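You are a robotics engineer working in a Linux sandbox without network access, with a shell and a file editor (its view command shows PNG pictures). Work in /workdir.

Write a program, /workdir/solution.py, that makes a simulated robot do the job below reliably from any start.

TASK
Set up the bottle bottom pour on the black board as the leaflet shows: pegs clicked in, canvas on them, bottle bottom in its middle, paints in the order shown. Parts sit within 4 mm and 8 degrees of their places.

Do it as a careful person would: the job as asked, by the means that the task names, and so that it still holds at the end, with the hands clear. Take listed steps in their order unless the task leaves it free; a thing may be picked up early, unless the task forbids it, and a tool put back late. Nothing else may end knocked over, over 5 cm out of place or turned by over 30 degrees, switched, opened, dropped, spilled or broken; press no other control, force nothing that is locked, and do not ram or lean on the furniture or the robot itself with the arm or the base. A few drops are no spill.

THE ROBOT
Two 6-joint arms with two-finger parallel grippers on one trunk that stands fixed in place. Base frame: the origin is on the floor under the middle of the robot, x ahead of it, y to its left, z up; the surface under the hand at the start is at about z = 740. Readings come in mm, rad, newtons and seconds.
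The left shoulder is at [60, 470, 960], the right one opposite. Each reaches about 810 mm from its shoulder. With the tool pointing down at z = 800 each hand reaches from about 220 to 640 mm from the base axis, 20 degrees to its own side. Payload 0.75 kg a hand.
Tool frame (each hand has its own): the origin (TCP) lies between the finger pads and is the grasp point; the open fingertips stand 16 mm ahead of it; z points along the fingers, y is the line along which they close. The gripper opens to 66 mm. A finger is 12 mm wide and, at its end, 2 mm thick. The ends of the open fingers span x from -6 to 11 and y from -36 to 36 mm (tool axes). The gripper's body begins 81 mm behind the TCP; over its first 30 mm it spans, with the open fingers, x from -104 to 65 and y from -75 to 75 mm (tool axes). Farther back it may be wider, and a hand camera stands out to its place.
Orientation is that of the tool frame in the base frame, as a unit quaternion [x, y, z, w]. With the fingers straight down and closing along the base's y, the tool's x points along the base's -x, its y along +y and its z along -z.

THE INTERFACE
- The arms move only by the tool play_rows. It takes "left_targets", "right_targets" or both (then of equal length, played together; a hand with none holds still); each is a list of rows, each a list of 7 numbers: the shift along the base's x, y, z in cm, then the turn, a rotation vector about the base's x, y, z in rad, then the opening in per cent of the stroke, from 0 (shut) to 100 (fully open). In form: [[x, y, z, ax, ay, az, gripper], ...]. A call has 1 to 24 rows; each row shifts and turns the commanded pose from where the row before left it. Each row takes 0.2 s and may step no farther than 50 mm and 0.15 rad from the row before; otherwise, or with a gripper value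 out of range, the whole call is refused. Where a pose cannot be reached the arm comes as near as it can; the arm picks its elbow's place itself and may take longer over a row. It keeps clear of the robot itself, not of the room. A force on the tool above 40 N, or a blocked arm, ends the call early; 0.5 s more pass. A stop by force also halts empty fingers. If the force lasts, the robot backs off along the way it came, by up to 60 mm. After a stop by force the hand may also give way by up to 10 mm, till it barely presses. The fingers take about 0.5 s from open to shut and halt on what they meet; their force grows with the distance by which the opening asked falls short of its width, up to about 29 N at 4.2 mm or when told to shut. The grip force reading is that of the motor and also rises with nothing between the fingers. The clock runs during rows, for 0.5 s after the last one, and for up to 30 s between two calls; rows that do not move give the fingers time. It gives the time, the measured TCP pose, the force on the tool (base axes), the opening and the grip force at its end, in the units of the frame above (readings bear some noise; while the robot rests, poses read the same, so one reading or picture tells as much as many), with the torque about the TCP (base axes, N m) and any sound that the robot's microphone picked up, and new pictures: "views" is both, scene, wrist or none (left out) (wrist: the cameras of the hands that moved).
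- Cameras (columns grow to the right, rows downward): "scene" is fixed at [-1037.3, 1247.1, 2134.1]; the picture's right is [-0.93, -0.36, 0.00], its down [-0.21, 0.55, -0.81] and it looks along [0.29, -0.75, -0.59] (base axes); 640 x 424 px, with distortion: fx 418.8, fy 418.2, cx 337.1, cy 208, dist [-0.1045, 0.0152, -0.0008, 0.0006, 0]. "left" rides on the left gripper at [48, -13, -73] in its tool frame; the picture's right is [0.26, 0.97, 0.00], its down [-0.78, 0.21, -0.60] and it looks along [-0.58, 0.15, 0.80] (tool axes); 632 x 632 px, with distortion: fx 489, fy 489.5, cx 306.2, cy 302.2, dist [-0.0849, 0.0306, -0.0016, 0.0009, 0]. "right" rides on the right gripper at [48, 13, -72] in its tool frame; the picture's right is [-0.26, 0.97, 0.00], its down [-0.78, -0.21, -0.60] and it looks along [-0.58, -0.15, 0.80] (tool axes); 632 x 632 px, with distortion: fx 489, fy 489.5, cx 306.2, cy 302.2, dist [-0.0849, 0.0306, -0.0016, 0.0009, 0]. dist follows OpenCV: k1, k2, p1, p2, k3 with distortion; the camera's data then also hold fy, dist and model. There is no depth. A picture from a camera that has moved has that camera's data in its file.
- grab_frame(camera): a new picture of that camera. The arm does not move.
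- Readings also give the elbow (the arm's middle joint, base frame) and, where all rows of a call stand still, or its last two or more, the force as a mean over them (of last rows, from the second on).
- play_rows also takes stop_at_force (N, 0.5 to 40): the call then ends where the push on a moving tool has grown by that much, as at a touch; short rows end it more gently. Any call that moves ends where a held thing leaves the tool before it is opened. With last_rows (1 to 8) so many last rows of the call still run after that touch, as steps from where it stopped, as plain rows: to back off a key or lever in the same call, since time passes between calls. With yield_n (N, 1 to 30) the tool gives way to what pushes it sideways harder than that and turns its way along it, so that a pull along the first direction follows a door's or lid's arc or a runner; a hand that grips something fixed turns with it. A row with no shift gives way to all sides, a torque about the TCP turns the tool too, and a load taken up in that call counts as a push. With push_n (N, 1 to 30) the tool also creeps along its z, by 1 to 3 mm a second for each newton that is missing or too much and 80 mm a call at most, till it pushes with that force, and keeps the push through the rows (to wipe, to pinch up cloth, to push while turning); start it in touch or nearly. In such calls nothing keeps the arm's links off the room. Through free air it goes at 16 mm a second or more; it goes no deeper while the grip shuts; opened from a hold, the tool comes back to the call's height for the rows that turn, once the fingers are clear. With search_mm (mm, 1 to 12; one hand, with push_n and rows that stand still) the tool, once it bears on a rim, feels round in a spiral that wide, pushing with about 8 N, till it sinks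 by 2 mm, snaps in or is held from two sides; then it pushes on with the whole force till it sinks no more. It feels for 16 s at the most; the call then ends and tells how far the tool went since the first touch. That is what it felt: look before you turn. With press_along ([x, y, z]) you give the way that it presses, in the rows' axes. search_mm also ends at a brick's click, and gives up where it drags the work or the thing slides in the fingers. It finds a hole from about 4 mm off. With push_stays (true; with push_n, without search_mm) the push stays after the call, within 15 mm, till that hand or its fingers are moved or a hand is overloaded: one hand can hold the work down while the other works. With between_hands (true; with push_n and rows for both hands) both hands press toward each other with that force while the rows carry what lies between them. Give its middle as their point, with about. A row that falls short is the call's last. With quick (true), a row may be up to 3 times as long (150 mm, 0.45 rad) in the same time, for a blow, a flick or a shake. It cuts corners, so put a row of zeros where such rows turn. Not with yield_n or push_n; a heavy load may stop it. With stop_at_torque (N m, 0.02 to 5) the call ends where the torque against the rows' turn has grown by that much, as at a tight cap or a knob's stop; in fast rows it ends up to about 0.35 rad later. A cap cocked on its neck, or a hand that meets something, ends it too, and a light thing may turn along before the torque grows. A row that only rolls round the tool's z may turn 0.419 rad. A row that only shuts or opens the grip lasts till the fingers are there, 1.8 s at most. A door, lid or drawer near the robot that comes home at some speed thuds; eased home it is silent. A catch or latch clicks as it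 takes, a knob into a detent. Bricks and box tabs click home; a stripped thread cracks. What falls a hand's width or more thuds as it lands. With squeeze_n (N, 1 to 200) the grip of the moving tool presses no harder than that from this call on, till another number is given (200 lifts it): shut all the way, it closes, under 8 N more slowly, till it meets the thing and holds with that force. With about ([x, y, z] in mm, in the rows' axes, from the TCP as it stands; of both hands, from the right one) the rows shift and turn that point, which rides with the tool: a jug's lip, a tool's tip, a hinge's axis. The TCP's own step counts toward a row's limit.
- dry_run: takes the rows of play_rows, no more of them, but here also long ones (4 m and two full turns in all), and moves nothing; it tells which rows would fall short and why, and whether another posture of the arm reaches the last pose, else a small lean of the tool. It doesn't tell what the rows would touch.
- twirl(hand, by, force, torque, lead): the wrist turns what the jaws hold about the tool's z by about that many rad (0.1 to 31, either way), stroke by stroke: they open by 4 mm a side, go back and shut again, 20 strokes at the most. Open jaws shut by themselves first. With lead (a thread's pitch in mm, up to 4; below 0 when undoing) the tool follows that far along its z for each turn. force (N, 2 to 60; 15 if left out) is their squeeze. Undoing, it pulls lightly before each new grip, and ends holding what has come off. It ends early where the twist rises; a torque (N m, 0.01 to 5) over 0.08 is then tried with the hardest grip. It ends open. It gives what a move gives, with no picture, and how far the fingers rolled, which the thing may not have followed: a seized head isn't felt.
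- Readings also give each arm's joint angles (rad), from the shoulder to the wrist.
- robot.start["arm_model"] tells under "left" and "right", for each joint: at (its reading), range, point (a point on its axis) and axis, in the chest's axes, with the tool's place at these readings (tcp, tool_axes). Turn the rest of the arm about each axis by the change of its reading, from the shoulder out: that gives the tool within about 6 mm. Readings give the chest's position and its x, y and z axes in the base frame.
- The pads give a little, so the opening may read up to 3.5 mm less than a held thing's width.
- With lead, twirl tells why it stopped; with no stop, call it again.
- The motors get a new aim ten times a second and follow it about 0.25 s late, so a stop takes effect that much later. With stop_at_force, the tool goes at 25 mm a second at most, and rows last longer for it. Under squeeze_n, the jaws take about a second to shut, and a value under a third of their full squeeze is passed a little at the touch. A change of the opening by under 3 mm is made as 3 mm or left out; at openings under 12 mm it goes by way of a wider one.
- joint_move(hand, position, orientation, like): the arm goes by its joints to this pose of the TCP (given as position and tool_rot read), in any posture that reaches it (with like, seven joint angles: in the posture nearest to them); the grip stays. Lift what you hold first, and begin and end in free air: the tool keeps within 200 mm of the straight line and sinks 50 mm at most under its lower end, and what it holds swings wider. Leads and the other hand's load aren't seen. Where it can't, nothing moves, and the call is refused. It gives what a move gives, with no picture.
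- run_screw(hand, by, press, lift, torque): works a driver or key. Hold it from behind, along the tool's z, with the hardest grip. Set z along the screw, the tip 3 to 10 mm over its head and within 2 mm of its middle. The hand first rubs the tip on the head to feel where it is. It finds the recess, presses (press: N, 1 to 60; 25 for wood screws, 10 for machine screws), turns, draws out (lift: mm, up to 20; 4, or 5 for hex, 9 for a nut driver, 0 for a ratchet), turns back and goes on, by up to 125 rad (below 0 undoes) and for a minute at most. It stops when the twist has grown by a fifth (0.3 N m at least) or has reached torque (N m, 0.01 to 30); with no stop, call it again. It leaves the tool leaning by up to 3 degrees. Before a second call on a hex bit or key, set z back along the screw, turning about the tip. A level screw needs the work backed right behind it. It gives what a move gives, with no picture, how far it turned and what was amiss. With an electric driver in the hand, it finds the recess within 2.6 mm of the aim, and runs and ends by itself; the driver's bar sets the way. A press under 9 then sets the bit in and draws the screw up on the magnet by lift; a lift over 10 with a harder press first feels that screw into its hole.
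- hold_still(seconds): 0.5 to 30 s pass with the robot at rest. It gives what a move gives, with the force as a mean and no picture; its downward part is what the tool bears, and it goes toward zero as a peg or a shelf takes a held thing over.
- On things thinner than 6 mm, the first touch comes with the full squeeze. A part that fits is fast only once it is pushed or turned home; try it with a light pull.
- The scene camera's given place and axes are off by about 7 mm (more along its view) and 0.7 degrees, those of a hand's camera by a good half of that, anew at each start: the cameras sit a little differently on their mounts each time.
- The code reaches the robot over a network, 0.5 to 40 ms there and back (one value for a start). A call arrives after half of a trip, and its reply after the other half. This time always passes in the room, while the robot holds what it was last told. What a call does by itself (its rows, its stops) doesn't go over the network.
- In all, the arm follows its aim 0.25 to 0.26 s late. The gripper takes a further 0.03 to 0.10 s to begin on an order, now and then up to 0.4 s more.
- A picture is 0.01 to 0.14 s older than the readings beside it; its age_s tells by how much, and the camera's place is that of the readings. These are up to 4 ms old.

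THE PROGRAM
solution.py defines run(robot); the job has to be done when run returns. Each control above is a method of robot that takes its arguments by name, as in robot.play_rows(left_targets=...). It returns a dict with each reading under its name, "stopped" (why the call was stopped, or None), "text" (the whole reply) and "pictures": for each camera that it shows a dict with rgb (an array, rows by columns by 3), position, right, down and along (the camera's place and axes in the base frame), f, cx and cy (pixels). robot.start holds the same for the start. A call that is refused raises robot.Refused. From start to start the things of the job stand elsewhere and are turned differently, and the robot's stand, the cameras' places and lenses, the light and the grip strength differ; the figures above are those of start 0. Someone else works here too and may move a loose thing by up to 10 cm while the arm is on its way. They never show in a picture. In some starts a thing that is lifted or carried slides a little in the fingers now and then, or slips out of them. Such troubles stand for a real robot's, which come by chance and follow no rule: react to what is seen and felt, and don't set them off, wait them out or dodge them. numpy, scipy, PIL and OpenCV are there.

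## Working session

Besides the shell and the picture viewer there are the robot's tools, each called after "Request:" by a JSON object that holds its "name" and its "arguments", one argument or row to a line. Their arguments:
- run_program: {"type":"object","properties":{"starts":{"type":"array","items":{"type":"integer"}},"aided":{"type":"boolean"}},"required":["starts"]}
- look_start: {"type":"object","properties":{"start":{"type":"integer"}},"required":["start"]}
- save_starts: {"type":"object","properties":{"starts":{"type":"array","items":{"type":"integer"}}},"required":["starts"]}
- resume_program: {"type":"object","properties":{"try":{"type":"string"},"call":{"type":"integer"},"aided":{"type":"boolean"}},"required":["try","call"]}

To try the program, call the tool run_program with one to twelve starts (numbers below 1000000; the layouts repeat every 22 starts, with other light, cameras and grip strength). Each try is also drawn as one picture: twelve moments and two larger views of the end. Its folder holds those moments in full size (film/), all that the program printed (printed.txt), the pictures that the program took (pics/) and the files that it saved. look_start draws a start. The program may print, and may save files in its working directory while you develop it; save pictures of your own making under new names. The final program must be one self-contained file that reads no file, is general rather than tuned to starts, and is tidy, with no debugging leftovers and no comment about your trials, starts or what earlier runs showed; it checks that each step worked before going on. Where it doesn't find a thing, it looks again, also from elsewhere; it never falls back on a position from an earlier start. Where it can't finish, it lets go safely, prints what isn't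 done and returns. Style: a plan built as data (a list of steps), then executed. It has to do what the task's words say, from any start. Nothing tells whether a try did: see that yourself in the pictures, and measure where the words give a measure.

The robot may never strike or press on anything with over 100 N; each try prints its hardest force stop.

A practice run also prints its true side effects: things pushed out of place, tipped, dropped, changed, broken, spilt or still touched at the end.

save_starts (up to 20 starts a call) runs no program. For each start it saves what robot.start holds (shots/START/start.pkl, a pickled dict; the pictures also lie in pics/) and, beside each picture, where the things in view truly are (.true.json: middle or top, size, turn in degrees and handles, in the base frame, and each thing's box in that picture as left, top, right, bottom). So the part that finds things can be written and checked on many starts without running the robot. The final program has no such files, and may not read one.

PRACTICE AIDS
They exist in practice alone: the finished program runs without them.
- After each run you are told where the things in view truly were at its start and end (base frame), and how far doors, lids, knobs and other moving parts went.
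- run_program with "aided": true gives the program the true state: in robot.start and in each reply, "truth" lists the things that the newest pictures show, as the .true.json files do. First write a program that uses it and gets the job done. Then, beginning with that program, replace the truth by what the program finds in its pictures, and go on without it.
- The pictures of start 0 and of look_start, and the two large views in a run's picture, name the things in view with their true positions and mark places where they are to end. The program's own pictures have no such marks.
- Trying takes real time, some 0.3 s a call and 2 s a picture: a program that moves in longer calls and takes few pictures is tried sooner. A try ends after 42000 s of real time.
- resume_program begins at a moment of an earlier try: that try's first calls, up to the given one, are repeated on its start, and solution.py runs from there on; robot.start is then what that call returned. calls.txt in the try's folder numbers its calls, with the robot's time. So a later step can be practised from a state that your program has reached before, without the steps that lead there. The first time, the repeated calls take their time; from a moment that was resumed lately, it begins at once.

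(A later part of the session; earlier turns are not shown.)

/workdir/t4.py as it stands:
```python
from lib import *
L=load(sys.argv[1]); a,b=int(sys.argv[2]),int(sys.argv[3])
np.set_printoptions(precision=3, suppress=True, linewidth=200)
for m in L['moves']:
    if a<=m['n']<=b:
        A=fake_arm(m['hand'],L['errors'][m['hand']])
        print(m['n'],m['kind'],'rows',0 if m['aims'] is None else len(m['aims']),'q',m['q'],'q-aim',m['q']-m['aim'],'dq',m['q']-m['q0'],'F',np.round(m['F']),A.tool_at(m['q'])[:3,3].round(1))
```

```bash
cd /workdir && cat d/log.py d/full.py res.sh; cat p/42_shapes.py | sed -n 1,140p
```

```text
# ---- development only: log of all calls
import pickle, time as _time, traceback, base64, io, os
np.set_printoptions(precision=1, suppress=True, linewidth=170)
_LOG = open('dev.txt', 'w')
def say(*a): print(*a, file=_LOG, flush=True)
class Spy:
    def __init__(s, robot):
        s._r = robot; s.start = robot.start; s.Refused = robot.Refused; s.log = []; s.views = []; s.tag = ''; s.n = 0; s.states = {}
    def __getattr__(s, name):
        f = getattr(s._r, name)
        def call(**k):
            s.n += 1
            try: r = f(**k)
            except s.Refused as e: say('#%d REFUSED' % s.n, name, str(e)[:200]); raise
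            s.log.append((name, k, {a: b for a, b in r.items() if a != 'pictures'}, s.n, s.tag))
            extra = [l for l in r['text'].split('\n') if l.strip() and not l.startswith(('time', 'left_', 'right_', 'chest', 'picture', 'truth')) and 'allow a turn' not in l and 'stops so far' not in l]
            if name != 'grab_frame' and (extra or r['stopped']): say('   #%d' % s.n, r['stopped'], '|'.join(extra)[:300])
            return r
        return call
    def save(s, **extra):
        pickle.dump(dict(log=s.log, views=s.views, start={a: b for a, b in s.start.items() if a != 'pictures'}, **extra), open('log.pkl', 'wb'))
def _photograph(arm):
    r = arm.robot.grab_frame(camera=arm.hand); picture = r['pictures'][arm.hand]
    arm.robot.views.append(dict(hand=arm.hand, q=arm.q.copy(), gap=arm.gap, errors=arm.errors.copy(), tag=arm.robot.tag, call=arm.robot.n, truth=r.get('truth'),
                                meta={a: b for a, b in picture.items() if a != 'rgb'}))
    v = View(picture, arm.tool, arm.mount, arm.gap); v.number = len(arm.robot.views) - 1; v.truth = r.get('truth'); return v
Arm.photograph = _photograph
def fmt(d): return '[%.1f %.1f %.1f | %.1f %.1f %.1f]' % (*d[:3], *np.degrees(d[3:]))
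def state_of(w):
    return dict(n=w.arms[0].robot.n, arms=[dict(errors=a.errors, aim=a.aim, trim=a.trim, opening=a.opening) for a in w.arms], parked=[a.hand for a in w.parked],
                board=w.scene.board, trays=w.scene.trays, stand=w.scene.stand, clicked=[p.clicked for p in w.scene.pegs], fixtures=[(b.pose, b.half) for b in w.scene.fixtures], poses=[p.pose for p in w.scene.parts], order=getattr(w, 'order', None))
def checkpoint(w, name):
    say('== checkpoint', name, 'call', w.arms[0].robot.n); pickle.dump(state_of(w), open('state_%s.pkl' % name.replace(' ', '_'), 'wb'))
def restore(w, S):
    for a, d in zip(w.arms, S['arms']): vars(a).update(d)
    w.arms[0].robot.n = S['n']; w.parked = {a for a in w.arms if a.hand in S['parked']}; w.scene = Scene(S['board']); w.scene.trays = S['trays']; w.surveyed = True
    w.scene.fixtures = [Block(*b) for b in S['fixtures']]; w.order = S['order']; w.scene.leaflet = w.scene.fixtures[0]
    w.scene.stand = S.get('stand', S['fixtures'][2][0])
    for p, c in zip(w.scene.pegs, S.get('clicked', [])): p.clicked = c
    for p, P in zip(w.scene.parts, S['poses']): p.pose = P
MOVES = []
def _rec(name):
    f = getattr(Arm, name)
    def g(a, *x, **k):
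        q0, aim0 = a.q.copy(), a.aim.copy(); r = f(a, *x, **k)
        MOVES.append(dict(kind=name, hand=a.hand, q0=q0, aim0=aim0, aims=np.array(x[0]) if x else None, aim=a.aim.copy(), q=a.q.copy(), n=a.robot.n, F=a.reply[a.hand + '_force'], t=a.reply['time'], opts=k)); return r
    setattr(Arm, name, g)
_rec('play'); _rec('swing')
_Worker, _run = Worker, run
def wrap_tag(cls, name, tag, after=None):
    f = getattr(cls, name)
    def g(w, *a):
        w.arms[0].robot.tag = tag; t = _time.time(); r = f(w, *a)
        if after: after(w, r, *a)
        return r
    setattr(cls, name, g)
wrap_tag(Lookout, 'calibrate', 'cal'); wrap_tag(Lookout, 'read_leaflet', 'leaflet', lambda w, r: setattr(w, 'order', r))
def _ready(w, r):
    for p in w.scene.parts: say(p.name, p.pose is not None and (p.pose[:3, 3], np.degrees(lean(p.pose)).round()))
    checkpoint(w, 'ready')
wrap_tag(Lookout, 'survey', 'survey', _ready)
DONE = set()
def _done(w, r, step):
    if step.part.name not in DONE:
        DONE.add(step.part.name); say('miss', np.round(step.part.miss(w.scene.board @ step.place), 2)); checkpoint(w, step.part.name)
wrap_tag(Worker, 'work_on', 'work', _done)
def run(robot):
    global Worker
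    robot = Spy(robot); W = []; init = _Worker.__init__
    def keep(w, r):
        init(w, r); W.append(w)
        if 'STATE' in globals():
            restore(w, STATE); w.calibrate = w.survey = lambda: None; w.read_leaflet = lambda: w.order
    _Worker.__init__ = keep
    try: _run(robot)
    except Exception: say(traceback.format_exc()); print(traceback.format_exc()[-400:])
    finally:
        w = W[0]; import resource; say('END', _time.process_time(), 'MB', resource.getrusage(resource.RUSAGE_SELF).ru_maxrss // 1024); robot.save(moves=MOVES, errors={a.hand: a.errors for a in w.arms}, board=w.scene and w.scene.board)
#!/bin/bash
# res.sh RUN STATE dev...: solution.py that restores a checkpoint
cd /workdir; r=$1; s=$2; shift 2; ./build.sh log "$@" >/dev/null
python - <<PY
import base64,pickle
b=open('runs/$r/state_$s.pkl','rb').read()
open('solution.py','a').write("\nSTATE = pickle.loads(base64.b64decode(%r))\n"%base64.b64encode(b))
n=pickle.loads(b)['n']; import re
print('call',n-sum(int(m)<=n for m in re.findall(r'#(\d+) REFUSED',open('runs/$r/dev.txt').read())))
PY
# ------------------------------------------------------------------------------ shapes

class Lathe:
    """A shape turned about z, given by the z and the radius of its profile's corners.

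    It may have a coloured disc of some radius on top, and a side that changes colour at some level.
    """

    def __init__(self, profile, spacing, disc=None, level=None):
        self.profile = np.array(profile, float)
        self.spacing, self.disc, self.level = spacing, disc, level
        self.bottom, self.top = self.profile[[0, -1], 0]
        self.radius = self.profile[:, 1].max()

    def radius_at(self, z):
        return np.interp(z, *self.profile.T, left=-1, right=-1)

    def block(self, pose):
        return Block(pose, (self.radius, self.radius, self.top), round=True)

    def balls(self):
        """Small balls on the surface: x, y, z and radius."""
        levels = np.union1d(self.profile[:, 0], np.linspace(self.bottom, self.top, 5))
        points = np.vstack([circle(self.radius_at(z), 12, z) for z in levels])
        return np.c_[points, np.zeros(len(points))]

    def outline(self, eye):
        """The silhouette as seen from the eye, and the borders of the colours where they show."""
        corners = np.vstack([(self.bottom, 0), self.profile, (self.top, 0)])
        slopes, parts = np.diff(corners, axis=0), []
        for (z, radius), before, after in zip(self.profile, slopes, slopes[1:]):
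            rim = ring(radius, math.ceil(2 * math.pi * radius / self.spacing), z)
            faces = [unit(rise * rim.across - flare * Z) for rise, flare in (before, after)]
            facing = [((eye - rim.points) * face).sum(1) > 0 for face in faces]
            rim.across = unit(faces[0] + faces[1])
            parts.append(rim[facing[0] != facing[1]])
            rise, flare = after
            cosine = (radius + flare * (eye[2] - z) / max(rise, 1e-6)) / max(norm(eye[:2]), 1e-6)
            count = int(rise / self.spacing)
            for sign in (1, -1) if count and abs(cosine) < 1 else ():
                outward = turn(2, heading(eye) + sign * math.acos(cosine))[:3, 0]
                along = rise * Z + flare * outward
                points = z * Z + radius * outward + np.outer(np.arange(count) + 0.5, along) / count
                parts.append(Outline(points, np.tile(outward, (count, 1)),
                                     np.tile(unit(along), (count, 1)), np.zeros(count)))
        outline = sum(parts[1:], parts[0])
        rays = outline.points + 0.6 * outline.across + np.multiply.outer(
            np.linspace(-1, 1, 31) * 2 * self.top, unit(eye - outline.points))
        outline = outline[(norm(rays[..., :2]) >= self.radius_at(rays[..., 2])).all(0)]
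        if self.disc and unit(eye - self.top * Z)[2] > 0.17:
            outline += ring(self.disc, 24, self.top)
        if self.level:
            band = ring(self.radius_at(self.level), 28, self.level)
            facing = (unit(eye - band.points) * band.across).sum(1) > 0.5
            band.across = 0 * band.across + Z
            outline += band[facing]
        return outline


class Dome(Lathe):
    """The bottle bottom, which is told by the five dark lines in its grooves."""

    def __init__(self):
        super().__init__([(-12.5, 28.5), (-2, 28), (7, 24), (12.5, 17)], 5)
        out = np.arange(4, 24.1, 2)
        groove = Outline(np.c_[out, 0 * out, 7.3 - out ** 3 / 1200], np.tile(Y, (len(out), 1)),
                         unit(X - np.outer(out ** 2 / 400, Z)), np.full(len(out), 3.8))
        self.star = sum((groove.at(turn(2, rad(72 * k))) for k in range(1, 5)), groove)

    def outline(self, eye):
        facing = (np.cross(self.star.along, self.star.across) * unit(eye - self.star.points)).sum(1)
        return self.star[facing > 0.45]


class Slab:
    """A box, given by half its size. Its outline has the inner edges only if these show."""

    def __init__(self, half, spacing, inner_edges, bevel=0.0):
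        self.half, self.inner_edges = np.array(half, float), inner_edges
        self.bottom, self.top, self.radius = -half[2], half[2], half[0]
        edges = []
        for k, a, b in itertools.product(range(3), (1, -1), (1, -1)):
            along, first, second = np.roll(np.eye(3), -k, 0) * [[1], [a], [b]]
            count = max(int(2 * half[k] / spacing), 8 * inner_edges)
            steps = ((np.arange(count) + 0.5) / max(count, 1) * 2 - 1)[:, None]
            edges.append((Outline((first + second + steps * along) * (self.half - bevel),
                                  np.tile(unit(first + second), (count, 1)),
                                  np.tile(along, (count, 1)), np.zeros(count)),
                          np.tile([first, second], (count, 1, 1))))
        self.edges = sum((edge for edge, _ in edges[1:]), edges[0][0])
        self.faces = np.concatenate([faces for _, faces in edges])

    def block(self, pose):
        return Block(pose, self.half)

    def balls(self):
        return np.c_[self.edges.points, np.zeros(len(self.faces))]

    def outline(self, eye):
        facing = ((eye - self.edges.points)[:, None] * self.faces).sum(2) > 0
        return self.edges[facing.any(1) if self.inner_edges else facing[:, 0] != facing[:, 1]]


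PEG = Lathe([(-17.5, 3.2), (-16.5, 4), (-6.501, 4), (-6.5, 9.5), (11.5, 9.5), (17.5, 7.5)], 2.5)
POT = Lathe([(-26, 17.6), (19.999, 22.2), (20, 23.5), (25, 23.5), (26, 22.4)], 5, 18, 11.6)
PLAIN_POT = Lathe(POT.profile, 5)
DOME = Dome()
CANVAS = Slab((75, 75, 8.5), 6, True, bevel=np.array([0.3, 0.3, 0.8]))
TRAY = Slab((150, 110, 4.5), 15, False)


# ------------------------------------------------------------------------------ colours

def tint(strong, weak):
    """A layer that tells how far some colour channels outshine the others, from 0 to 255."""
    def paint(rgb):
        high, low = rgb[..., strong], rgb[..., weak]
        return 255 * (high.min(-1) - low.max(-1)) / (high.max(-1) + 10)
    return paint


def colours(rgb):
    return rgb


def darkness(rgb):
    return -rgb[..., 1]


def brightness(rgb):
    """Paleness in per cent of the picture's median."""
    return 100 * paleness(rgb) / (np.median(paleness(rgb)) + 1)


def whiteness(rgb):
    """How much paler each spot is than its surroundings."""
    pale = paleness(rgb)
    small = cv2.resize(pale, None, fx=0.125, fy=0.125).astype(np.uint8)
    around = cv2.resize(cv2.medianBlur(small, 25), pale.shape[::-1])
    return 400 * np.log((pale + 10) / (around + 10.0))
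```

```bash
cd /workdir && sed -n '/== checkpoint green/,$p' runs/043_start102/dev.txt | cut -c1-200 | head -50; echo ------; sed -n '/== checkpoint peg 4/,$p' runs/043_start104/dev.txt | cut -c1-200 | head -90
```

```text
== checkpoint green paint call 1014
 plan yellow paint right g42 tilt 18 cost 0.2 -> right g42 tilt 65 cost 0.6 GOAL
  v178 confirm  [0.2 0.3 -0.2 | 0.8 0.3 -0.0] 53/55
  v179 confirm  [0.3 0.1 -0.8 | -0.0 0.0 0.5] 51/55
  v180 confirm  [-0.3 -0.2 -1.0 | 0.7 0.3 -0.4] 49/52
  #1033 shut gap 39.9
  v181 in hand [-0.7 0.1 1.9 | 0.1 0.6 -0.1] 33/36 (slid 34/36) gap 39.9
  v182 in hand [-1.3 -0.1 0.6 | -0.3 -0.4 0.6] 30/35 (slid 34/36) gap 39.3
  v183 in hand [-0.0 -0.1 0.0 | -0.1 -0.1 0.2] 33/35 (slid 33/35) gap 39.3
  v184 confirm FAIL [2.4 -3.7 -0.1 | -1.5 -6.4 -0.0] 38/114
!! the yellow paint is not where it was thought to be
  v187 located [556.1 -74.  775.7] lean 64
!! no hand can take the yellow paint
  v189 located [556.2 -73.9 775.9] lean 64
!! no hand can take the yellow paint
  v191 located [556.1 -74.1 775.9] lean 64
!! no hand can take the yellow paint
  v193 located [556.2 -73.9 776.1] lean 64
!! no hand can take the yellow paint
END 117.890404519 MB 286
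------
== checkpoint peg 4 call 904
 plan canvas left g17 tilt 55 cost 3.4 -> left g17 tilt 66 cost 3.2 GOAL
  v174 confirm  [1.0 0.1 0.4 | -0.3 -0.2 0.0] 67/73
  v175 confirm  [-0.3 -0.1 -0.6 | -0.1 -0.0 0.1] 69/73
  v176 confirm  [-0.0 -0.2 0.1 | -0.0 -0.0 0.1] 70/72
  #922 shut gap 27.9
  v177 in hand [2.5 3.5 6.1 | -1.4 1.8 -0.1] 85/174 (slid 145/174) gap 16.3
  v179 in hand [0.0 0.0 0.0 | 0.0 0.0 0.0] 41/274 (slid 136/274) gap 16.3
  #957 approach err [0.8 -0.3 2.2 | -0.2 -0.2 0.0]
  #958 shut gap 16.7
  v180 lying [12.5 -0.2 0.8 | 0.9 -1.9 7.9] 233/282
  #972 approach err [1.6 -3.2 1.8 | -0.2 -0.3 8.0]
!! the left arm has no straight way
  #973 shut gap 21.1
  v183 in hand [11.5 0.3 -2.2 | 0.6 8.9 -0.4] 30/274 (slid 250/272) gap 16.3
 plan canvas held -> left g17 tilt 58 cost 6.2 GOAL
#986 REFUSED joint_move it found no way there; nothing moved
#988 REFUSED joint_move it found no way there; nothing moved
  v185 in hand [0.1 -0.4 -0.6 | 0.1 -0.1 0.3] 270/348 (slid 271/348) gap 16.3
  #1003 approach err [-15.7 -4.2 -0.8 | 2.0 0.3 -1.6]
!! something is in the way of the left hand
  v187 in hand [0.4 -2.4 -0.4 | 1.7 0.2 0.6] 257/348 (slid 258/348) gap 16.3
 plan canvas held -> left g17 tilt 58 cost 5.8 GOAL
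  v189 in hand [-0.2 2.8 -0.1 | -0.6 -0.5 -0.7] 280/348 (slid 277/348) gap 16.3
  #1033 shut gap 16.7
  #1039 approach err [12.1 -2.9 36.3 | -3.0 0.2 0.4]
!! something is in the way of the left hand
  #1040 shut gap 19.0
  v191 in hand [-3.8 -0.2 5.8 | -1.4 -3.5 0.0] 107/348 (slid 271/348) gap 16.3
 plan canvas held -> left g17 tilt 56 cost 7.8 GOAL
#1052 REFUSED joint_move it found no way there; nothing moved
  v193 in hand [-0.3 -1.9 0.8 | 0.2 -0.1 -0.1] 248/274 (slid 249/274) gap 16.3
  #1066 approach err [-0.3 16.8 -0.8 | 0.5 -0.9 -1.0]
!! the left arm has no straight way
  v195 in hand [-0.2 0.1 -0.2 | 0.1 0.1 0.1] 255/274 (slid 255/274) gap 16.3
 plan canvas held -> left g17 tilt 54 cost 7.6 GOAL
  v197 in hand [0.3 2.0 -0.8 | -0.1 0.1 0.4] 247/274 (slid 246/274) gap 16.3
  #1091 approach err [1.9 19.3 16.9 | -0.7 -2.7 -1.3]
!! the left arm has no straight way
  v199 in hand [-0.2 -1.4 0.4 | 0.5 -0.1 -0.2] 289/315 (slid 290/315) gap 16.3
 plan canvas held -> left g17 tilt 54 cost 9.0 GOAL
  v201 in hand [0.3 0.6 0.2 | -0.5 0.0 0.3] 236/274 (slid 236/274) gap 16.3
  #1116 approach err [2.1 21.2 11.2 | -0.4 -2.8 -1.0]
!! the left arm has no straight way
  v203 in hand [-0.4 -0.8 -0.4 | 0.6 -0.0 -0.2] 287/315 (slid 287/315) gap 16.3
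 plan canvas held -> left g17 tilt 54 cost 10.6 GOAL
  v205 in hand [-0.1 -2.1 2.3 | -0.4 -0.2 0.1] 287/315 (slid 287/315) gap 16.3
  #1141 approach err [1.2 19.8 8.7 | -0.7 -1.9 -1.1]
!! the left arm has no straight way
  v207 in hand [0.1 1.3 -2.1 | 0.5 0.2 -0.1] 286/315 (slid 285/315) gap 16.3
 plan canvas held -> left g17 tilt 54 cost 12.0 GOAL
  v209 in hand [0.7 0.6 -0.6 | -0.3 0.1 0.3] 249/274 (slid 247/274) gap 16.3
  #1166 approach err [3.4 21.7 12.7 | -0.4 -2.7 -1.0]
!! the left arm has no straight way
  v211 in hand [-0.5 -0.5 0.2 | 0.3 -0.0 -0.2] 287/315 (slid 287/315) gap 16.3
 plan canvas held -> left g17 tilt 54 cost 13.6 GOAL
  v213 in hand [-0.3 -0.7 2.9 | -0.3 -0.3 0.0] 287/315 (slid 287/315) gap 16.3
  #1191 approach err [0.2 19.7 9.5 | -0.5 -2.2 -1.3]
!! the left arm has no straight way
  v215 in hand [0.2 1.1 -2.7 | 0.6 0.2 -0.1] 289/315 (slid 289/315) gap 16.3
 plan canvas held -> left g17 tilt 56 cost 14.8 GOAL
  v217 in hand [0.2 -1.3 0.5 | -0.2 -0.1 0.3] 247/274 (slid 246/274) gap 16.3
  #1217 approach err [1.1 12.4 9.3 | -0.1 -1.5 -0.6]
!! the left arm has no straight way
  v219 in hand [-0.4 0.3 0.1 | 0.1 -0.0 -0.1] 250/274 (slid 250/274) gap 16.3
 plan canvas held -> left g17 tilt 56 cost 16.3 GOAL
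  v221 in hand [0.4 -1.4 1.3 | -0.1 -0.1 0.0] 246/274 (slid 246/274) gap 16.3
  #1242 approach err [0.3 16.0 7.1 | -0.2 -1.8 -1.0]
!! the left arm has no straight way
  v223 in hand [-0.7 2.0 -1.2 | 0.3 0.0 -0.2] 249/274 (slid 250/274) gap 16.3
 plan canvas held -> left g17 tilt 56 cost 17.8 GOAL
  v225 in hand [0.7 0.8 0.0 | -0.3 0.1 0.4] 248/274 (slid 248/274) gap 16.3
  #1268 approach err [0.6 12.3 7.1 | -0.1 -1.4 -0.7]
!! the left arm has no straight way
  v227 in hand [-0.2 -0.8 -0.1 | 0.4 0.0 -0.2] 250/274 (slid 250/274) gap 16.3
 plan canvas held -> left g17 tilt 50 cost 19.2 GOAL
  v229 in hand [-0.9 -1.5 1.8 | -0.3 -0.2 0.1] 275/315 (slid 276/315) gap 16.3
  #1291 approach err [3.6 40.0 19.7 | -0.9 -4.2 -2.0]
!! the left arm has no straight way
  v231 in hand [0.1 -0.3 0.3 | -0.0 -0.0 -0.1] 278/315 (slid 278/315) gap 16.3
 plan canvas held -> left g17 tilt 58 cost 20.1 GOAL
  v233 in hand [1.3 1.7 -2.3 | 0.4 0.1 0.2] 222/274 (slid 222/274) gap 16.3
  #1321 shut gap 16.7
  #1329 approach err [-0.4 -1.9 6.7 | 0.1 0.1 0.0]
!! the left arm has no straight way
   #1330 stopped in row 2 (left hand): the held thing left the tool; the commanded pose is now the measured one stopped in row 2 (left hand): the held thing left the tool; the commanded pose is now th
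  #1330 shut gap 0.0
!! the canvas has slipped from the fingers
  v235 located [ 506.7 -120.6  794. ] lean 0
 plan canvas right g17 tilt 62 cost 2.5 -> right g17 tilt 62 cost 2.4 GOAL
```

```bash
cd /workdir && sed -n '/== checkpoint peg 2/,/== checkpoint peg 4/p' runs/043_start105/dev.txt | cut -c1-170 | head -150
```

```text
== checkpoint peg 2 call 411
 plan peg 3 left g19 tilt 26 cost 4.5 -> left g19 tilt 65 cost 1.7 GOAL
  v79 confirm  [0.2 0.2 -0.7 | 0.4 0.5 -0.5] 39/39
  v80 confirm  [-0.1 -0.4 -1.0 | -0.4 -0.5 0.6] 50/50
  v81 confirm  [-0.1 -0.1 -0.9 | -0.1 -0.1 -0.2] 46/49
  #427 shut gap 17.4
  v82 in hand [0.1 0.4 0.4 | -0.1 -0.1 0.3] 36/36 (slid 36/36) gap 17.4
  v83 in hand [-0.2 -0.1 0.4 | -0.2 -0.1 0.3] 34/35 (slid 35/35) gap 17.4
  v83 board [-0.9 1.0 0.0 | 0.0 0.0 -0.1] 51/63
  v84 in hand [-0.3 -0.0 0.3 | -0.0 -0.1 0.1] 32/35 (slid 32/34) gap 17.4
  v84 board [-1.1 3.0 0.0 | 0.0 0.0 -0.0] 44/77
  v85 in hand [-0.0 0.1 -0.0 | 0.1 -0.2 -0.1] 34/35 (slid 34/35) gap 17.4
  v85 board [-1.1 2.7 0.0 | 0.0 0.0 0.0] 42/74
  v86 in hand [-0.1 0.1 0.0 | -0.0 -0.2 0.1] 34/35 (slid 34/35) gap 17.4
  v86 board [-1.5 2.5 0.0 | 0.0 0.0 -0.0] 49/81
  v87 in hand [-0.0 -0.0 0.0 | 0.0 -0.1 -0.0] 32/35 (slid 33/35) gap 17.4
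  v87 board [-0.3 0.7 0.0 | 0.0 0.0 0.1] 46/85
  v88 in hand [0.0 0.0 -0.0 | -0.0 -0.0 0.1] 33/35 (slid 33/35) gap 17.4
  v88 board [0.5 -0.1 0.0 | 0.0 0.0 0.0] 48/79
  v89 in hand [-0.0 -0.0 -0.0 | -0.0 0.1 0.0] 34/35 (slid 34/35) gap 17.4
  v89 board [-0.5 0.1 0.0 | 0.0 0.0 0.1] 46/79
  v90 in hand [-0.1 0.0 -0.0 | 0.0 0.0 -0.0] 33/35 (slid 33/35) gap 17.4
  v90 board [-0.5 -0.2 0.0 | 0.0 0.0 0.1] 57/82
  v91 in hand [-0.0 0.0 -0.0 | 0.0 -0.0 -0.1] 33/35 (slid 33/35) gap 17.4
  v91 board [0.2 0.0 0.0 | 0.0 0.0 -0.0] 57/87
  v92 in hand [-0.0 -0.0 0.0 | -0.0 0.0 0.1] 32/35 (slid 33/35) gap 17.4
  v92 board [-0.2 0.4 0.0 | 0.0 0.0 0.1] 52/86
  v93 in hand [0.0 -0.0 -0.1 | -0.0 0.1 0.0] 33/35 (slid 34/35) gap 17.4
  v93 board [-0.8 1.8 0.0 | 0.0 0.0 0.0] 39/77
  v94 in hand [-0.1 0.0 -0.0 | 0.0 0.0 -0.0] 34/35 (slid 34/35) gap 17.4
  v94 board [-0.7 1.4 0.0 | 0.0 0.0 -0.0] 43/78
  #514 approach err [1.0 2.4 -2.7 | 0.3 0.2 0.5]
  v95 in hand [-0.0 -0.0 -0.0 | 0.0 0.1 -0.0] 32/35 (slid 33/35) gap 17.4
  v95 board [-0.1 0.1 0.0 | 0.0 0.0 0.0] 49/83
  v96 in hand [-0.0 -0.0 -0.1 | 0.0 0.0 -0.0] 32/34 (slid 32/34) gap 17.4
  v96 board [0.8 -1.4 0.0 | 0.0 0.0 0.0] 60/87
  v97 in hand [-0.0 0.0 -0.1 | -0.0 -0.0 0.1] 32/34 (slid 32/34) gap 17.4
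  v97 board [-1.0 1.8 0.0 | 0.0 0.0 0.0] 53/82
  v98 in hand [-0.0 -0.0 -0.1 | 0.0 -0.0 -0.0] 31/34 (slid 33/34) gap 17.4
  v98 board [-0.3 0.4 0.0 | 0.0 0.0 0.1] 50/87
!! the peg 3 does not find its hole
  v99 in hand [0.1 0.0 -0.1 | -0.0 0.1 0.1] 33/34 (slid 33/34) gap 17.4
 plan peg 3 held -> left g19 tilt 65 cost 3.0 GOAL
  v100 in hand [0.0 -0.0 -0.0 | 0.0 0.1 -0.1] 34/34 (slid 34/34) gap 17.4
  v100 board [-2.2 -2.0 0.0 | 0.0 0.0 -0.0] 47/58
  v101 in hand [-0.1 -0.0 0.1 | 0.0 -0.0 -0.1] 31/34 (slid 32/34) gap 17.4
  v101 board [2.3 1.5 0.0 | 0.0 0.0 0.0] 54/82
  v102 in hand [-0.0 0.0 0.0 | -0.0 -0.1 0.0] 32/34 (slid 33/34) gap 17.4
  v102 board [-0.6 1.1 0.0 | 0.0 0.0 0.0] 46/78
  v103 in hand [0.0 0.0 -0.1 | -0.0 0.0 0.0] 31/34 (slid 32/34) gap 17.4
  v103 board [-0.1 -0.0 0.0 | 0.0 0.0 0.0] 56/88
  v104 in hand [-0.0 -0.0 -0.0 | -0.0 -0.0 0.0] 32/34 (slid 32/34) gap 17.4
  v104 board [0.8 -0.8 0.0 | 0.0 0.0 -0.1] 59/85
  v105 in hand [-0.0 0.0 0.0 | -0.0 -0.0 0.1] 34/34 (slid 34/34) gap 17.4
  v105 board [-0.4 0.4 0.0 | 0.0 0.0 -0.0] 57/85
  v106 in hand [-0.0 -0.0 -0.0 | -0.0 -0.0 0.1] 31/33 (slid 32/34) gap 17.4
  v106 board [-0.2 0.6 0.0 | 0.0 0.0 0.1] 48/81
  v107 in hand [-0.0 -0.0 -0.0 | 0.0 0.1 -0.0] 30/33 (slid 31/33) gap 17.4
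  v107 board [-0.4 0.9 0.0 | 0.0 0.0 0.0] 45/77
  #591 approach err [-0.3 0.8 -2.8 | 0.1 0.2 -0.2]
  v108 in hand [0.0 0.0 -0.0 | -0.0 0.0 0.1] 32/33 (slid 32/33) gap 17.4
  v108 board [-0.2 0.6 0.0 | 0.0 0.0 0.0] 51/82
  v109 in hand [-0.1 -0.0 0.0 | -0.0 0.0 0.0] 31/33 (slid 31/32) gap 17.4
  v109 board [-0.9 1.5 0.0 | 0.0 0.0 0.1] 47/84
  v110 in hand [-0.0 0.0 -0.1 | 0.0 0.0 -0.0] 30/33 (slid 31/33) gap 17.4
  v110 board [0.4 -0.2 0.0 | 0.0 0.0 0.0] 48/82
  v111 in hand [0.0 0.0 -0.1 | 0.0 0.0 -0.0] 31/33 (slid 31/33) gap 17.4
  v111 board [-0.2 -0.2 0.0 | 0.0 0.0 -0.1] 47/75
  v112 in hand [-0.1 -0.0 -0.0 | -0.1 -0.0 0.1] 32/33 (slid 32/33) gap 17.4
  v112 board [0.3 -0.2 0.0 | 0.0 0.0 0.0] 49/81
  v113 in hand [-0.0 -0.0 -0.0 | 0.0 0.1 -0.1] 31/33 (slid 31/32) gap 17.4
  v113 board [-0.4 0.4 0.0 | 0.0 0.0 0.1] 51/84
  v114 in hand [0.0 0.0 -0.0 | 0.0 0.0 -0.0] 31/33 (slid 31/32) gap 17.4
  v114 board [0.3 -0.1 0.0 | 0.0 0.0 -0.0] 46/74
  v115 in hand [-0.0 -0.0 -0.0 | 0.0 0.0 -0.0] 31/33 (slid 32/33) gap 17.4
  v115 board [-1.0 1.5 0.0 | 0.0 0.0 0.1] 46/81
!! the peg 3 does not find its hole
  v116 in hand [-0.1 0.0 0.0 | -0.0 0.3 0.1] 33/33 (slid 33/33) gap 17.4
 plan peg 3 held -> left g19 tilt 25 cost 0.6 [412.   0. 771.]
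  v117 in hand [0.7 -0.1 -0.6 | -0.2 -0.4 0.4] 33/33 (slid 33/33) gap 17.4
  v117 board [2.6 -3.6 0.0 | 0.0 0.0 0.0] 53/53
  v118 in hand [0.2 -0.1 -0.6 | -0.1 -0.3 0.2] 33/33 (slid 33/33) gap 17.4
  v119 confirm  [-2.8 -1.7 -1.0 | -0.2 0.0 0.8] 93/93
 plan peg 3 left g19 tilt 32 cost 0.4 -> left g19 tilt 58 cost 1.2 GOAL
  v121 confirm  [0.5 1.6 -0.3 | 0.2 0.0 -0.1] 43/43
  v122 confirm  [0.3 -1.1 -0.8 | -2.7 -0.0 -0.3] 43/45
  v123 confirm  [-0.1 0.0 -1.3 | -0.9 -0.0 -0.4] 39/40
  #681 shut gap 17.0
  v124 in hand [0.8 0.1 0.8 | 0.1 0.3 0.2] 18/18 (slid 18/18) gap 17.0
  v125 in hand [0.1 0.2 0.0 | -0.3 -0.0 -0.5] 18/18 (slid 18/18) gap 17.0
  v126 in hand [-0.0 0.0 0.0 | -0.0 0.0 -0.0] 18/18 (slid 18/18) gap 17.0
  v127 in hand [0.2 -0.1 -0.6 | -0.3 -1.3 -0.4] 18/18 (slid 21/21) gap 17.0
  #704 press 8 [ 1.1 -0.9  4.7] F[-4.  9. 18.]
  #705 press 15 [ 1.6 -0.9  3.7] F[-3.  9. 24.]
   #706 None heard: snap
  #706 press 22 [ 1.2  0.2 -0.3] F[ 1.  0. 25.]
  v128 confirm  [0.1 -0.0 0.6 | 0.4 0.7 -0.0] 56/58
miss [0.6 0. ]
== checkpoint peg 3 call 724
 plan peg 4 left g19 tilt 36 cost 0.2 -> left g19 tilt 65 cost 0.4 GOAL
  v130 confirm  [0.2 0.0 -0.4 | 3.3 -0.3 -0.8] 49/49
  v131 confirm  [0.1 0.1 -0.5 | 0.1 -0.0 -0.1] 49/49
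  v132 confirm  [-0.2 -0.2 -0.6 | -0.6 0.1 0.7] 47/47
  #741 shut gap 17.2
  v133 in hand [-0.5 0.3 1.1 | -0.1 0.3 0.3] 36/36 (slid 34/35) gap 17.2
  v134 in hand [-0.4 -0.0 0.6 | -0.1 0.2 0.2] 32/36 (slid 30/34) gap 17.2
  v134 board [0.3 1.2 0.0 | 0.0 0.0 -0.1] 45/45
  v135 in hand [-0.3 0.1 0.4 | -0.3 -0.0 0.6] 31/34 (slid 33/34) gap 17.2
  v136 in hand [-0.1 0.0 0.2 | -0.1 -0.0 0.1] 32/34 (slid 32/33) gap 17.2
  v136 board [0.2 1.2 0.0 | 0.0 0.0 0.0] 46/53
  v137 in hand [-0.1 -0.2 0.1 | 0.3 0.1 -0.6] 32/35 (slid 33/34) gap 17.2
  v138 in hand [-0.1 0.0 0.0 | 0.1 0.2 -0.1] 36/36 (slid 35/35) gap 17.2
  v138 board [0.4 1.5 0.0 | 0.0 0.0 -0.0] 46/55
  v139 in hand [0.0 0.2 -0.0 | -0.3 0.1 0.6] 29/34 (slid 30/33) gap 17.2
  v140 in hand [-0.0 0.0 0.0 | -0.0 0.1 0.1] 29/34 (slid 30/33) gap 17.2
  #790 approach err [-1.3 -1.4 1.6 | -0.2 -0.2 -0.2]
  v141 in hand [0.0 0.0 -0.1 | -0.0 -0.1 0.0] 31/34 (slid 32/35) gap 17.2
  v141 board [0.0 -1.3 0.0 | 0.0 0.0 0.1] 55/58
  v142 in hand [-0.1 -0.1 -0.0 | 0.1 0.2 -0.2] 29/34 (slid 31/34) gap 17.2
  v143 in hand [0.0 -0.1 -0.1 | 0.0 0.1 -0.1] 29/34 (slid 30/33) gap 17.2
  v144 in hand [-0.0 0.2 -0.0 | -0.1 0.1 0.1] 33/34 (slid 33/34) gap 17.2
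  v145 in hand [-0.1 0.0 0.0 | -0.0 0.1 0.0] 31/34 (slid 31/34) gap 17.2
  v145 board [0.2 2.0 0.0 | 0.0 0.0 -0.0] 33/48
  v146 in hand [-0.1 -0.0 0.0 | -0.0 -0.1 0.0] 30/34 (slid 30/34) gap 17.2
  v146 board [-0.1 -2.2 0.0 | 0.0 0.0 0.1] 50/54
  v147 in hand [-0.1 0.0 0.0 | 0.0 -0.2 -0.1] 30/34 (slid 31/34) gap 17.2
  v147 board [0.2 1.6 0.0 | 0.0 0.0 0.0] 39/45
  v148 in hand [0.0 0.0 -0.0 | -0.1 0.2 0.2] 32/35 (slid 33/34) gap 17.2
  v149 in hand [0.0 -0.2 -0.1 | 0.1 -0.2 -0.2] 30/32 (slid 32/34) gap 17.2
!! the peg 4 does not find its hole
  v150 in hand [-0.2 0.1 0.1 | 0.0 0.3 -0.1] 29/33 (slid 29/33) gap 17.2
 plan peg 4 held -> left g19 tilt 66 cost 2.5 GOAL
#841 REFUSED joint_move it found no way there; nothing moved
#844 REFUSED joint_move it found no way there; nothing moved
  v151 in hand [0.3 -0.1 -0.2 | -0.1 0.3 0.2] 30/33 (slid 30/33) gap 17.2
  v151 board [-1.0 -2.3 0.0 | 0.0 0.0 -0.1] 118/152
  v152 in hand [0.0 -0.1 -0.1 | 0.1 -0.3 -0.1] 30/32 (slid 32/34) gap 17.2
  v152 board [-1.5 2.3 0.0 | 0.0 0.0 0.1] 87/144
  v153 in hand [-0.0 -0.0 -0.0 | -0.0 -0.3 0.0] 30/32 (slid 31/33) gap 17.2
  v153 board [-0.5 0.9 0.0 | 0.0 0.0 0.2] 82/144
  v154 in hand [0.0 0.0 -0.1 | -0.0 -0.2 0.1] 30/32 (slid 31/33) gap 17.2
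  v154 board [0.0 0.5 0.0 | 0.0 0.0 0.2] 94/152
  v155 in hand [-0.0 -0.0 -0.1 | -0.0 0.4 0.0] 31/33 (slid 31/33) gap 17.2
  v155 board [0.3 -1.4 0.0 | 0.0 0.0 -0.1] 106/153
  v156 in hand [-0.0 0.0 -0.0 | -0.0 -0.3 0.1] 30/32 (slid 31/33) gap 17.2
  v156 board [-1.1 1.5 0.0 | 0.0 0.0 0.1] 89/149
  v157 in hand [0.0 -0.0 -0.0 | 0.0 0.5 -0.1] 31/33 (slid 31/33) gap 17.2
  v157 board [-0.4 0.8 0.0 | 0.0 0.0 0.1] 95/152
  v158 in hand [-0.1 0.0 -0.0 | -0.1 -0.3 0.1] 30/32 (slid 31/33) gap 17.2
  v158 board [-0.4 0.2 0.0 | 0.0 0.0 0.0] 96/152
```

```bash
cd /workdir && cat show.py lib.py | head -90; python t4.py 043_start105 440 470 | cut -c1-220; sed -n 1,60p p/40_board.py
```

```text
"""show.py RUN scale cols v1 v2 ... [crop=x0,y0,size] [plain]: views with the markings and the part drawn in"""
from lib import *
L=load(sys.argv[1]); ims=[]; crop=[a for a in sys.argv if a.startswith('crop=')]; plain='plain' in sys.argv
S=Scene(L['board'])
for k in [int(a) for a in sys.argv[4:] if a.isdigit()]:
    v=L['views'][k]; w=view_of(L,v,False); im=np.ascontiguousarray(w.rgb)
    if not plain:
        dots(im,w.project(MARKINGS.at(L['board']).points),(0,255,0))
        for key in ('held','part'):
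          if key in v:
            p=[p for p in S.parts if p.name==v[key][0]][0]; P=w.tool@v[key][1] if key=='held' else v[key][1]
            dots(im,w.project(p.shape.outline(carry(inverse(P),w.eye)).at(P).points),(255,0,255) if key=='part' else (0,255,255),2)
    if crop: x,y,s=map(int,crop[0][5:].split(',')); im=np.ascontiguousarray(im[y:y+s,x:x+s])
    cv2.putText(im,str(k),(5,25),0,0.8,(255,0,255),2); ims.append(im)
tile(ims,int(sys.argv[3]),float(sys.argv[2]))
import glob,pickle,sys,json,os,time
for _f in sorted(glob.glob('/workdir/p/*.py')): exec(compile(open(_f).read(),_f,'exec'))
np.set_printoptions(precision=2, suppress=True, linewidth=200)
def runs(n): return sorted(glob.glob(f'/workdir/runs/{n}'))
def load(run):
    run=run if run.startswith('/') else '/workdir/runs/'+run
    L=pickle.load(open(run+'/log.pkl','rb')); L['dir']=run
    F=sorted((f for f in glob.glob(run+'/pics/*.png') if not os.path.basename(f).startswith('000_')),key=lambda f:int(os.path.basename(f).split('_')[0]))
    for v,f in zip(L['views'],F[len(F)-len(L['views']):]): v['file']=f
    if os.path.exists(run+'/recal.pkl'): L.update(pickle.load(open(run+'/recal.pkl','rb')))
    return L
def fake_arm(hand,errors):
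    a=Arm.__new__(Arm); a.hand=hand; a.foot=shift(*SHOULDERS[hand]); a.errors=errors; a.load=np.zeros((0,4)); a.opening=66.; a.failures=[]; a.q=np.array([0,0,1.9,0,1.2,0.]); return a
def view_of(L,v,final=True):
    a=fake_arm(v['hand'],L['errors'][v['hand']] if final else v['errors'])
    f=v['file']
    w=View(dict(v['meta'],rgb=cv2.imread(f)[...,::-1]),a.tool_at(v['q']),a.mount,v['gap']); w.tool=a.tool_at(v["q"]); w.hand=v['hand']; w.file=f; return w
def views_of(L,tag,hand=None): return [view_of(L,v) for v in L['views'] if v['tag']==tag and hand in (None,v['hand'])]
def tile(ims,cols,scale=1,out='v/a.png'):
    ims=[cv2.resize(np.ascontiguousarray(i),None,fx=scale,fy=scale,interpolation=cv2.INTER_AREA if scale<1 else cv2.INTER_CUBIC) if scale!=1 else i for i in ims]
    h=max(i.shape[0] for i in ims); w=max(i.shape[1] for i in ims); o=np.zeros((-(-len(ims)//cols)*h,cols*w,3),np.uint8)
    for k,i in enumerate(ims):
        i=np.nan_to_num(i).clip(0,255).astype(np.uint8); i=i if i.ndim==3 else np.dstack([i]*3)
        o[k//cols*h:k//cols*h+i.shape[0],k%cols*w:k%cols*w+i.shape[1]]=i
    cv2.imwrite('/workdir/'+out,o[...,::-1])
def dots(im,px,col=(0,255,0),r=1):
    for u in px:
        if np.isfinite(u).all() and abs(u).max()<5000: cv2.circle(im,tuple(np.round(u*8).astype(int)),r*4,col,-1,cv2.LINE_AA,3)
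    return im
def colour(rgb): return rgb
def truths(L):
    T={}
    for t in list(L['start'].get('truth') or [])+[t for v in L['views'] for t in (v['truth'] or [])]:
        k=(t['name'],)+tuple(t['centre'])
        if not any(o[0]==k[0] and norm(np.subtract(o[1:],k[1:]))<8 for o in T): T[k]=t
    B=[t for t in T.values() if 'black' in t['name']][0]
    A=L['board']@inverse(shift(B['centre'][0],B['centre'][1],761)@turn(2,rad(B['yaw'])))
    return [dict(t,at=carry(A,t['centre']),yw=rad(t['yaw'])+heading(A[:,0])) for t in T.values()]
def plane(view,pose,w,h,res,gridstep=None):
    x,y=np.meshgrid(np.arange(-w,w,res),np.arange(h,-h,-res)); im=np.nan_to_num(view.read(colour,carry(pose,np.stack([x,y,0*x],-1)))).clip(0,255).astype(np.uint8)
    return gridded(im,w,h,res,gridstep) if gridstep else im
def gridded(im,w,h,res,g):
    im=np.ascontiguousarray(np.nan_to_num(im).clip(0,255).astype(np.uint8))
    for a in np.arange(-(w//g)*g,w,g):
        for b in np.arange(-(h//g)*g,h,g): cv2.circle(im,(round((a+w)/res),round((h-b)/res)),2 if a%(5*g)==0 and b%(5*g)==0 else 1,(255,0,255) if a==0 or b==0 else (0,200,0),-1)
    return im
def surveys(): return [r for r in runs('01[012]_*') if not r.endswith('start40')]
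def tpose(t): return shift(*t['at'])@turn(2,t['yw'])@turn(1,rad(t['tilt']))
def pmap(f,items):
    import multiprocessing as mp
    with mp.Pool(2) as P: return P.map(f,items,1)
441 play rows 2 q [-1.217  0.948  1.403  2.506  0.425 -2.56 ] q-aim [-0.002  0.009  0.011  0.011  0.001 -0.009] dq [ 0.004  0.005 -0.003  0.009  0.006 -0.011] F [-4.  7.  6.] [ 335.2 -136.3  793.6]
442 play rows 2 q [-1.218  0.948  1.407  2.502  0.418 -2.554] q-aim [ 0.002  0.051 -0.002  0.005  0.005 -0.003] dq [-0.001 -0.     0.003 -0.004 -0.007  0.006] F [  5. -13. -10.] [ 333.7 -135.6  791.3]
443 play rows 2 q [-1.219  0.947  1.407  2.488  0.415 -2.547] q-aim [ 0.001  0.051 -0.001 -0.009  0.002  0.004] dq [-0.001 -0.001  0.001 -0.014 -0.003  0.007] F [  5. -11. -10.] [ 333.3 -135.   790.6]
444 play rows 2 q [-1.22   0.946  1.406  2.487  0.418 -2.543] q-aim [ 0.001  0.05   0.014 -0.012 -0.006  0.008] dq [-0.001 -0.001 -0.001 -0.001  0.003  0.004] F [ 1.  1. -7.] [ 333.3 -135.6  791.9]
445 play rows 2 q [-1.219  0.945  1.404  2.491  0.419 -2.546] q-aim [-0.003  0.05   0.012 -0.011 -0.005  0.012] dq [ 0.001 -0.001 -0.002  0.004  0.001 -0.003] F [ 0.  1. -5.] [ 334.2 -136.2  793.6]
446 play rows 4 q [-1.218  0.959  1.397  2.517  0.431 -2.569] q-aim [-0.002  0.     0.013 -0.005 -0.002  0.   ] dq [ 0.001  0.014 -0.007  0.026  0.013 -0.023] F [-5. 11.  9.] [ 335.  -137.3  790.1]
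447 play rows 3 q [-1.216  0.943  1.404  2.496  0.407 -2.554] q-aim [-0.     0.052 -0.006  0.002 -0.004 -0.004] dq [ 0.002 -0.016  0.007 -0.021 -0.024  0.015] F [  4. -13. -11.] [ 334.5 -136.   793.3]
449 play rows 2 q [-1.219  0.943  1.414  2.482  0.418 -2.547] q-aim [ 0.002  0.004  0.004 -0.005 -0.002  0.003] dq [-0.003 -0.     0.01  -0.014  0.01   0.007] F [ 2. -3.  3.] [ 333.2 -133.6  790.9]
450 play rows 2 q [-1.22   0.945  1.405  2.492  0.415 -2.548] q-aim [ 0.001  0.006  0.015 -0.002 -0.005  0.001] dq [-0.001  0.002 -0.009  0.01  -0.003 -0.002] F [-6. 12.  5.] [ 332.7 -136.4  792.9]
451 play rows 2 q [-1.217  0.946  1.403  2.496  0.416 -2.554] q-aim [-0.001  0.007  0.013  0.002 -0.004 -0.004] dq [ 0.003  0.001 -0.002  0.004  0.001 -0.005] F [-4. 11.  8.] [ 334.6 -136.1  792.9]
452 play rows 4 q [-1.217  0.959  1.394  2.512  0.426 -2.55 ] q-aim [ 0.003 -0.001  0.012  0.004 -0.003 -0.001] dq [-0.     0.013 -0.009  0.016  0.011  0.004] F [-4. 11.  8.] [ 335.1 -137.5  789.9]
453 play rows 3 q [-1.216  0.944  1.402  2.482  0.408 -2.545] q-aim [-0.003  0.052 -0.003 -0.006  0.001  0.005] dq [ 0.001 -0.015  0.008 -0.03  -0.019  0.006] F [  5. -12. -10.] [ 334.8 -135.8  793.2]
454 play rows 2 q [-1.214  0.941  1.405  2.491  0.407 -2.55 ] q-aim [-0.001  0.049 -0.001 -0.    -0.007 -0.001] dq [ 0.002 -0.003  0.002  0.01  -0.    -0.005] F [  5. -13.  -9.] [ 335.6 -135.6  794.6]
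456 play rows 2 q [-1.215  0.939  1.419  2.505  0.41  -2.55 ] q-aim [ 0.004  0.051 -0.001  0.002 -0.01  -0.001] dq [-0.    -0.002  0.014  0.014  0.003 -0.   ] F [  6. -15.  -9.] [ 333.8 -132.8  791.4]
457 play rows 2 q [-1.216  0.937  1.415  2.508  0.415 -2.555] q-aim [ 0.003  0.05   0.011  0.004 -0.007 -0.006] dq [-0.002 -0.002 -0.004  0.003  0.004 -0.005] F [ 1.  1. -6.] [ 333.8 -134.7  794.7]
458 play rows 5 q [-1.218  0.953  1.403  2.521  0.423 -2.571] q-aim [ 0.002 -0.001  0.007 -0.    -0.008  0.003] dq [-0.001  0.016 -0.013  0.013  0.008 -0.016] F [-4. 10. 10.] [ 333.7 -136.7  790.6]
459 play rows 3 q [-1.218  0.934  1.428  2.511  0.417 -2.581] q-aim [ 0.001  0.054 -0.003  0.007  0.001 -0.007] dq [-0.    -0.019  0.026 -0.01  -0.006 -0.009] F [  5. -13. -10.] [ 331.7 -132.2  792.1]
460 play rows 2 q [-1.218  0.933  1.429  2.511  0.417 -2.567] q-aim [ 0.001  0.054 -0.002  0.008  0.001 -0.009] dq [-0.    -0.001  0.001 -0.    -0.     0.014] F [  5. -13. -10.] [ 331.5 -132.1  792.2]
461 play rows 2 q [-1.218  0.93   1.431  2.498  0.415 -2.556] q-aim [ 0.001  0.052 -0.    -0.003 -0.001  0.002] dq [-0.    -0.004  0.002 -0.013 -0.002  0.011] F [  4. -13. -10.] [ 331.8 -131.5  793.2]
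462 play rows 2 q [-1.218  0.929  1.43   2.507  0.422 -2.563] q-aim [ 0.001  0.051  0.014  0.002 -0.002 -0.005] dq [-0.    -0.001 -0.     0.009  0.007 -0.007] F [ 0. -2. -6.] [ 332.3 -132.3  795.3]
464 play rows 2 q [-1.219  0.938  1.424  2.493  0.418 -2.549] q-aim [-0.     0.008  0.01  -0.013  0.002  0.008] dq [-0.001  0.008 -0.006 -0.014 -0.004  0.013] F [-3.  8.  5.] [ 331.9 -132.3  791. ]
465 play rows 2 q [-1.219  0.933  1.429  2.494  0.415 -2.548] q-aim [-0.004  0.051 -0.    -0.009 -0.     0.01 ] dq [ 0.    -0.005  0.005  0.002 -0.002  0.001] F [  5. -13.  -9.] [ 331.6 -131.6  792. ]
466 play rows 2 q [-1.217  0.932  1.425  2.484  0.415 -2.543] q-aim [-0.002  0.051  0.01  -0.021 -0.008  0.014] dq [ 0.002 -0.    -0.004 -0.01   0.     0.005] F [ 1.  1. -6.] [ 333.7 -131.7  793.3]
467 play rows 4 q [-1.215  0.95   1.409  2.52   0.426 -2.571] q-aim [-0.     0.     0.003 -0.007 -0.007  0.011] dq [ 0.002  0.018 -0.015  0.036  0.011 -0.028] F [-5. 11. 10.] [ 335.3 -134.5  790.4]
468 play rows 3 q [-1.22   0.928  1.429  2.491  0.412 -2.551] q-aim [ 0.004  0.05  -0.001  0.    -0.003 -0.004] dq [-0.005 -0.022  0.02  -0.028 -0.014  0.021] F [  5. -13. -11.] [ 330.9 -132.3  794.3]
470 play rows 2 q [-1.22   0.939  1.421  2.505  0.412 -2.551] q-aim [ 0.004  0.009  0.006  0.003 -0.011 -0.004] dq [ 0.     0.011 -0.009  0.014  0.     0.   ] F [-5. 12.  8.] [ 330.7 -133.6  790.7]
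# ------------------------------------------------------------------------------ the black board

TABLE = 740.0
BOARD_TOP, BOARD_HALF = 761.0, 150.0
SQUARE_MIDDLE = np.array([0, -50.0, 0])
HOLES = [SQUARE_MIDDLE + (62 * u, 62 * v, 0) for v in (1, -1) for u in (1, -1)]
SOCKETS = [np.array([58.0 * k, 102, 0]) for k in range(-2, 3)]
MARKINGS = sum([ring(5.7, 12, width=1.5).at(shift(*hole)) for hole in HOLES]
               + [ring(21.1, 24, width=1.5).at(shift(*socket)) for socket in SOCKETS],
               rectangle(78.1, 78.1, 30, width=2.5).at(shift(*SQUARE_MIDDLE)))


def seek_markings(view, guess, yaws):
    """Coarse pose of the board: its white lines are matched in a top view of the picture."""
    step, reach, size = 2.0, 360, 200
    plan = view.read(paleness, level_grid([*guess[:2, 3], BOARD_TOP], reach, step))
    known = np.isfinite(plan)
    lines = cv2.morphologyEx(np.where(known, plan, 255), cv2.MORPH_TOPHAT, np.ones((5, 5)))
    lines = np.clip(lines - 6, 0, 30) * cv2.erode(known.astype(np.uint8), np.ones((5, 5)))
    lines = cv2.GaussianBlur(lines, (0, 0), 1.2)
    lines -= cv2.GaussianBlur(lines, (0, 0), 5)
    best = (-math.inf,)
    for scale, yaw in itertools.product((0.93, 0.965, 1, 1.035, 1.07), yaws):
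        stencil = np.zeros((size, size), np.float32)
        dots = np.round(carry(turn(2, yaw), MARKINGS.points) * scale / step + size / 2).astype(int)
        stencil[dots[:, 1], dots[:, 0]] = 1
        _, score, _, corner = cv2.minMaxLoc(cv2.matchTemplate(lines, stencil, cv2.TM_CCORR))
        best = max(best, (score, scale, yaw, corner))
    _, scale, yaw, corner = best
    seen = np.r_[guess[:2, 3] + (np.array(corner) + size / 2) * step - reach, BOARD_TOP]
    return shift(*(view.eye + (seen - view.eye) / scale)) @ turn(2, yaw)


def fit_markings(views, guess, freedom, spans, covers):
    """Fits the board's pose to those of its markings that no block of covers hides."""
    def uncovered(eye):
        shares = np.linspace(0.005, 0.95, 60)[:, None]
        rays = MARKINGS.points[:, None] * (1 - shares) + eye * shares
        return MARKINGS[clearance(carry(guess, rays), 0, covers) > 2]

    return fit_outline(views, uncovered, guess, freedom, spans, paleness, 12)


def board_as_seen(view, guess, yaw_doubt):
    """The pose at which one view sees the board, free in all six ways, or None."""
    yaws = heading(guess[:, 0]) + np.arange(-yaw_doubt, yaw_doubt + 0.01, rad(2.5))
    fit = fit_markings([view], seek_markings(view, guess, yaws), [30] * 3 + [0.2] * 3,
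                       (7, 5, 3, 1.5, 1.5), [])
    return fit if fit.hits > 110 and fit.share > 0.7 else None
```

```bash
cd /workdir && python show.py 043_start105 0.8 3 83 84 90 134 145 152
```

```text
(no output)
```

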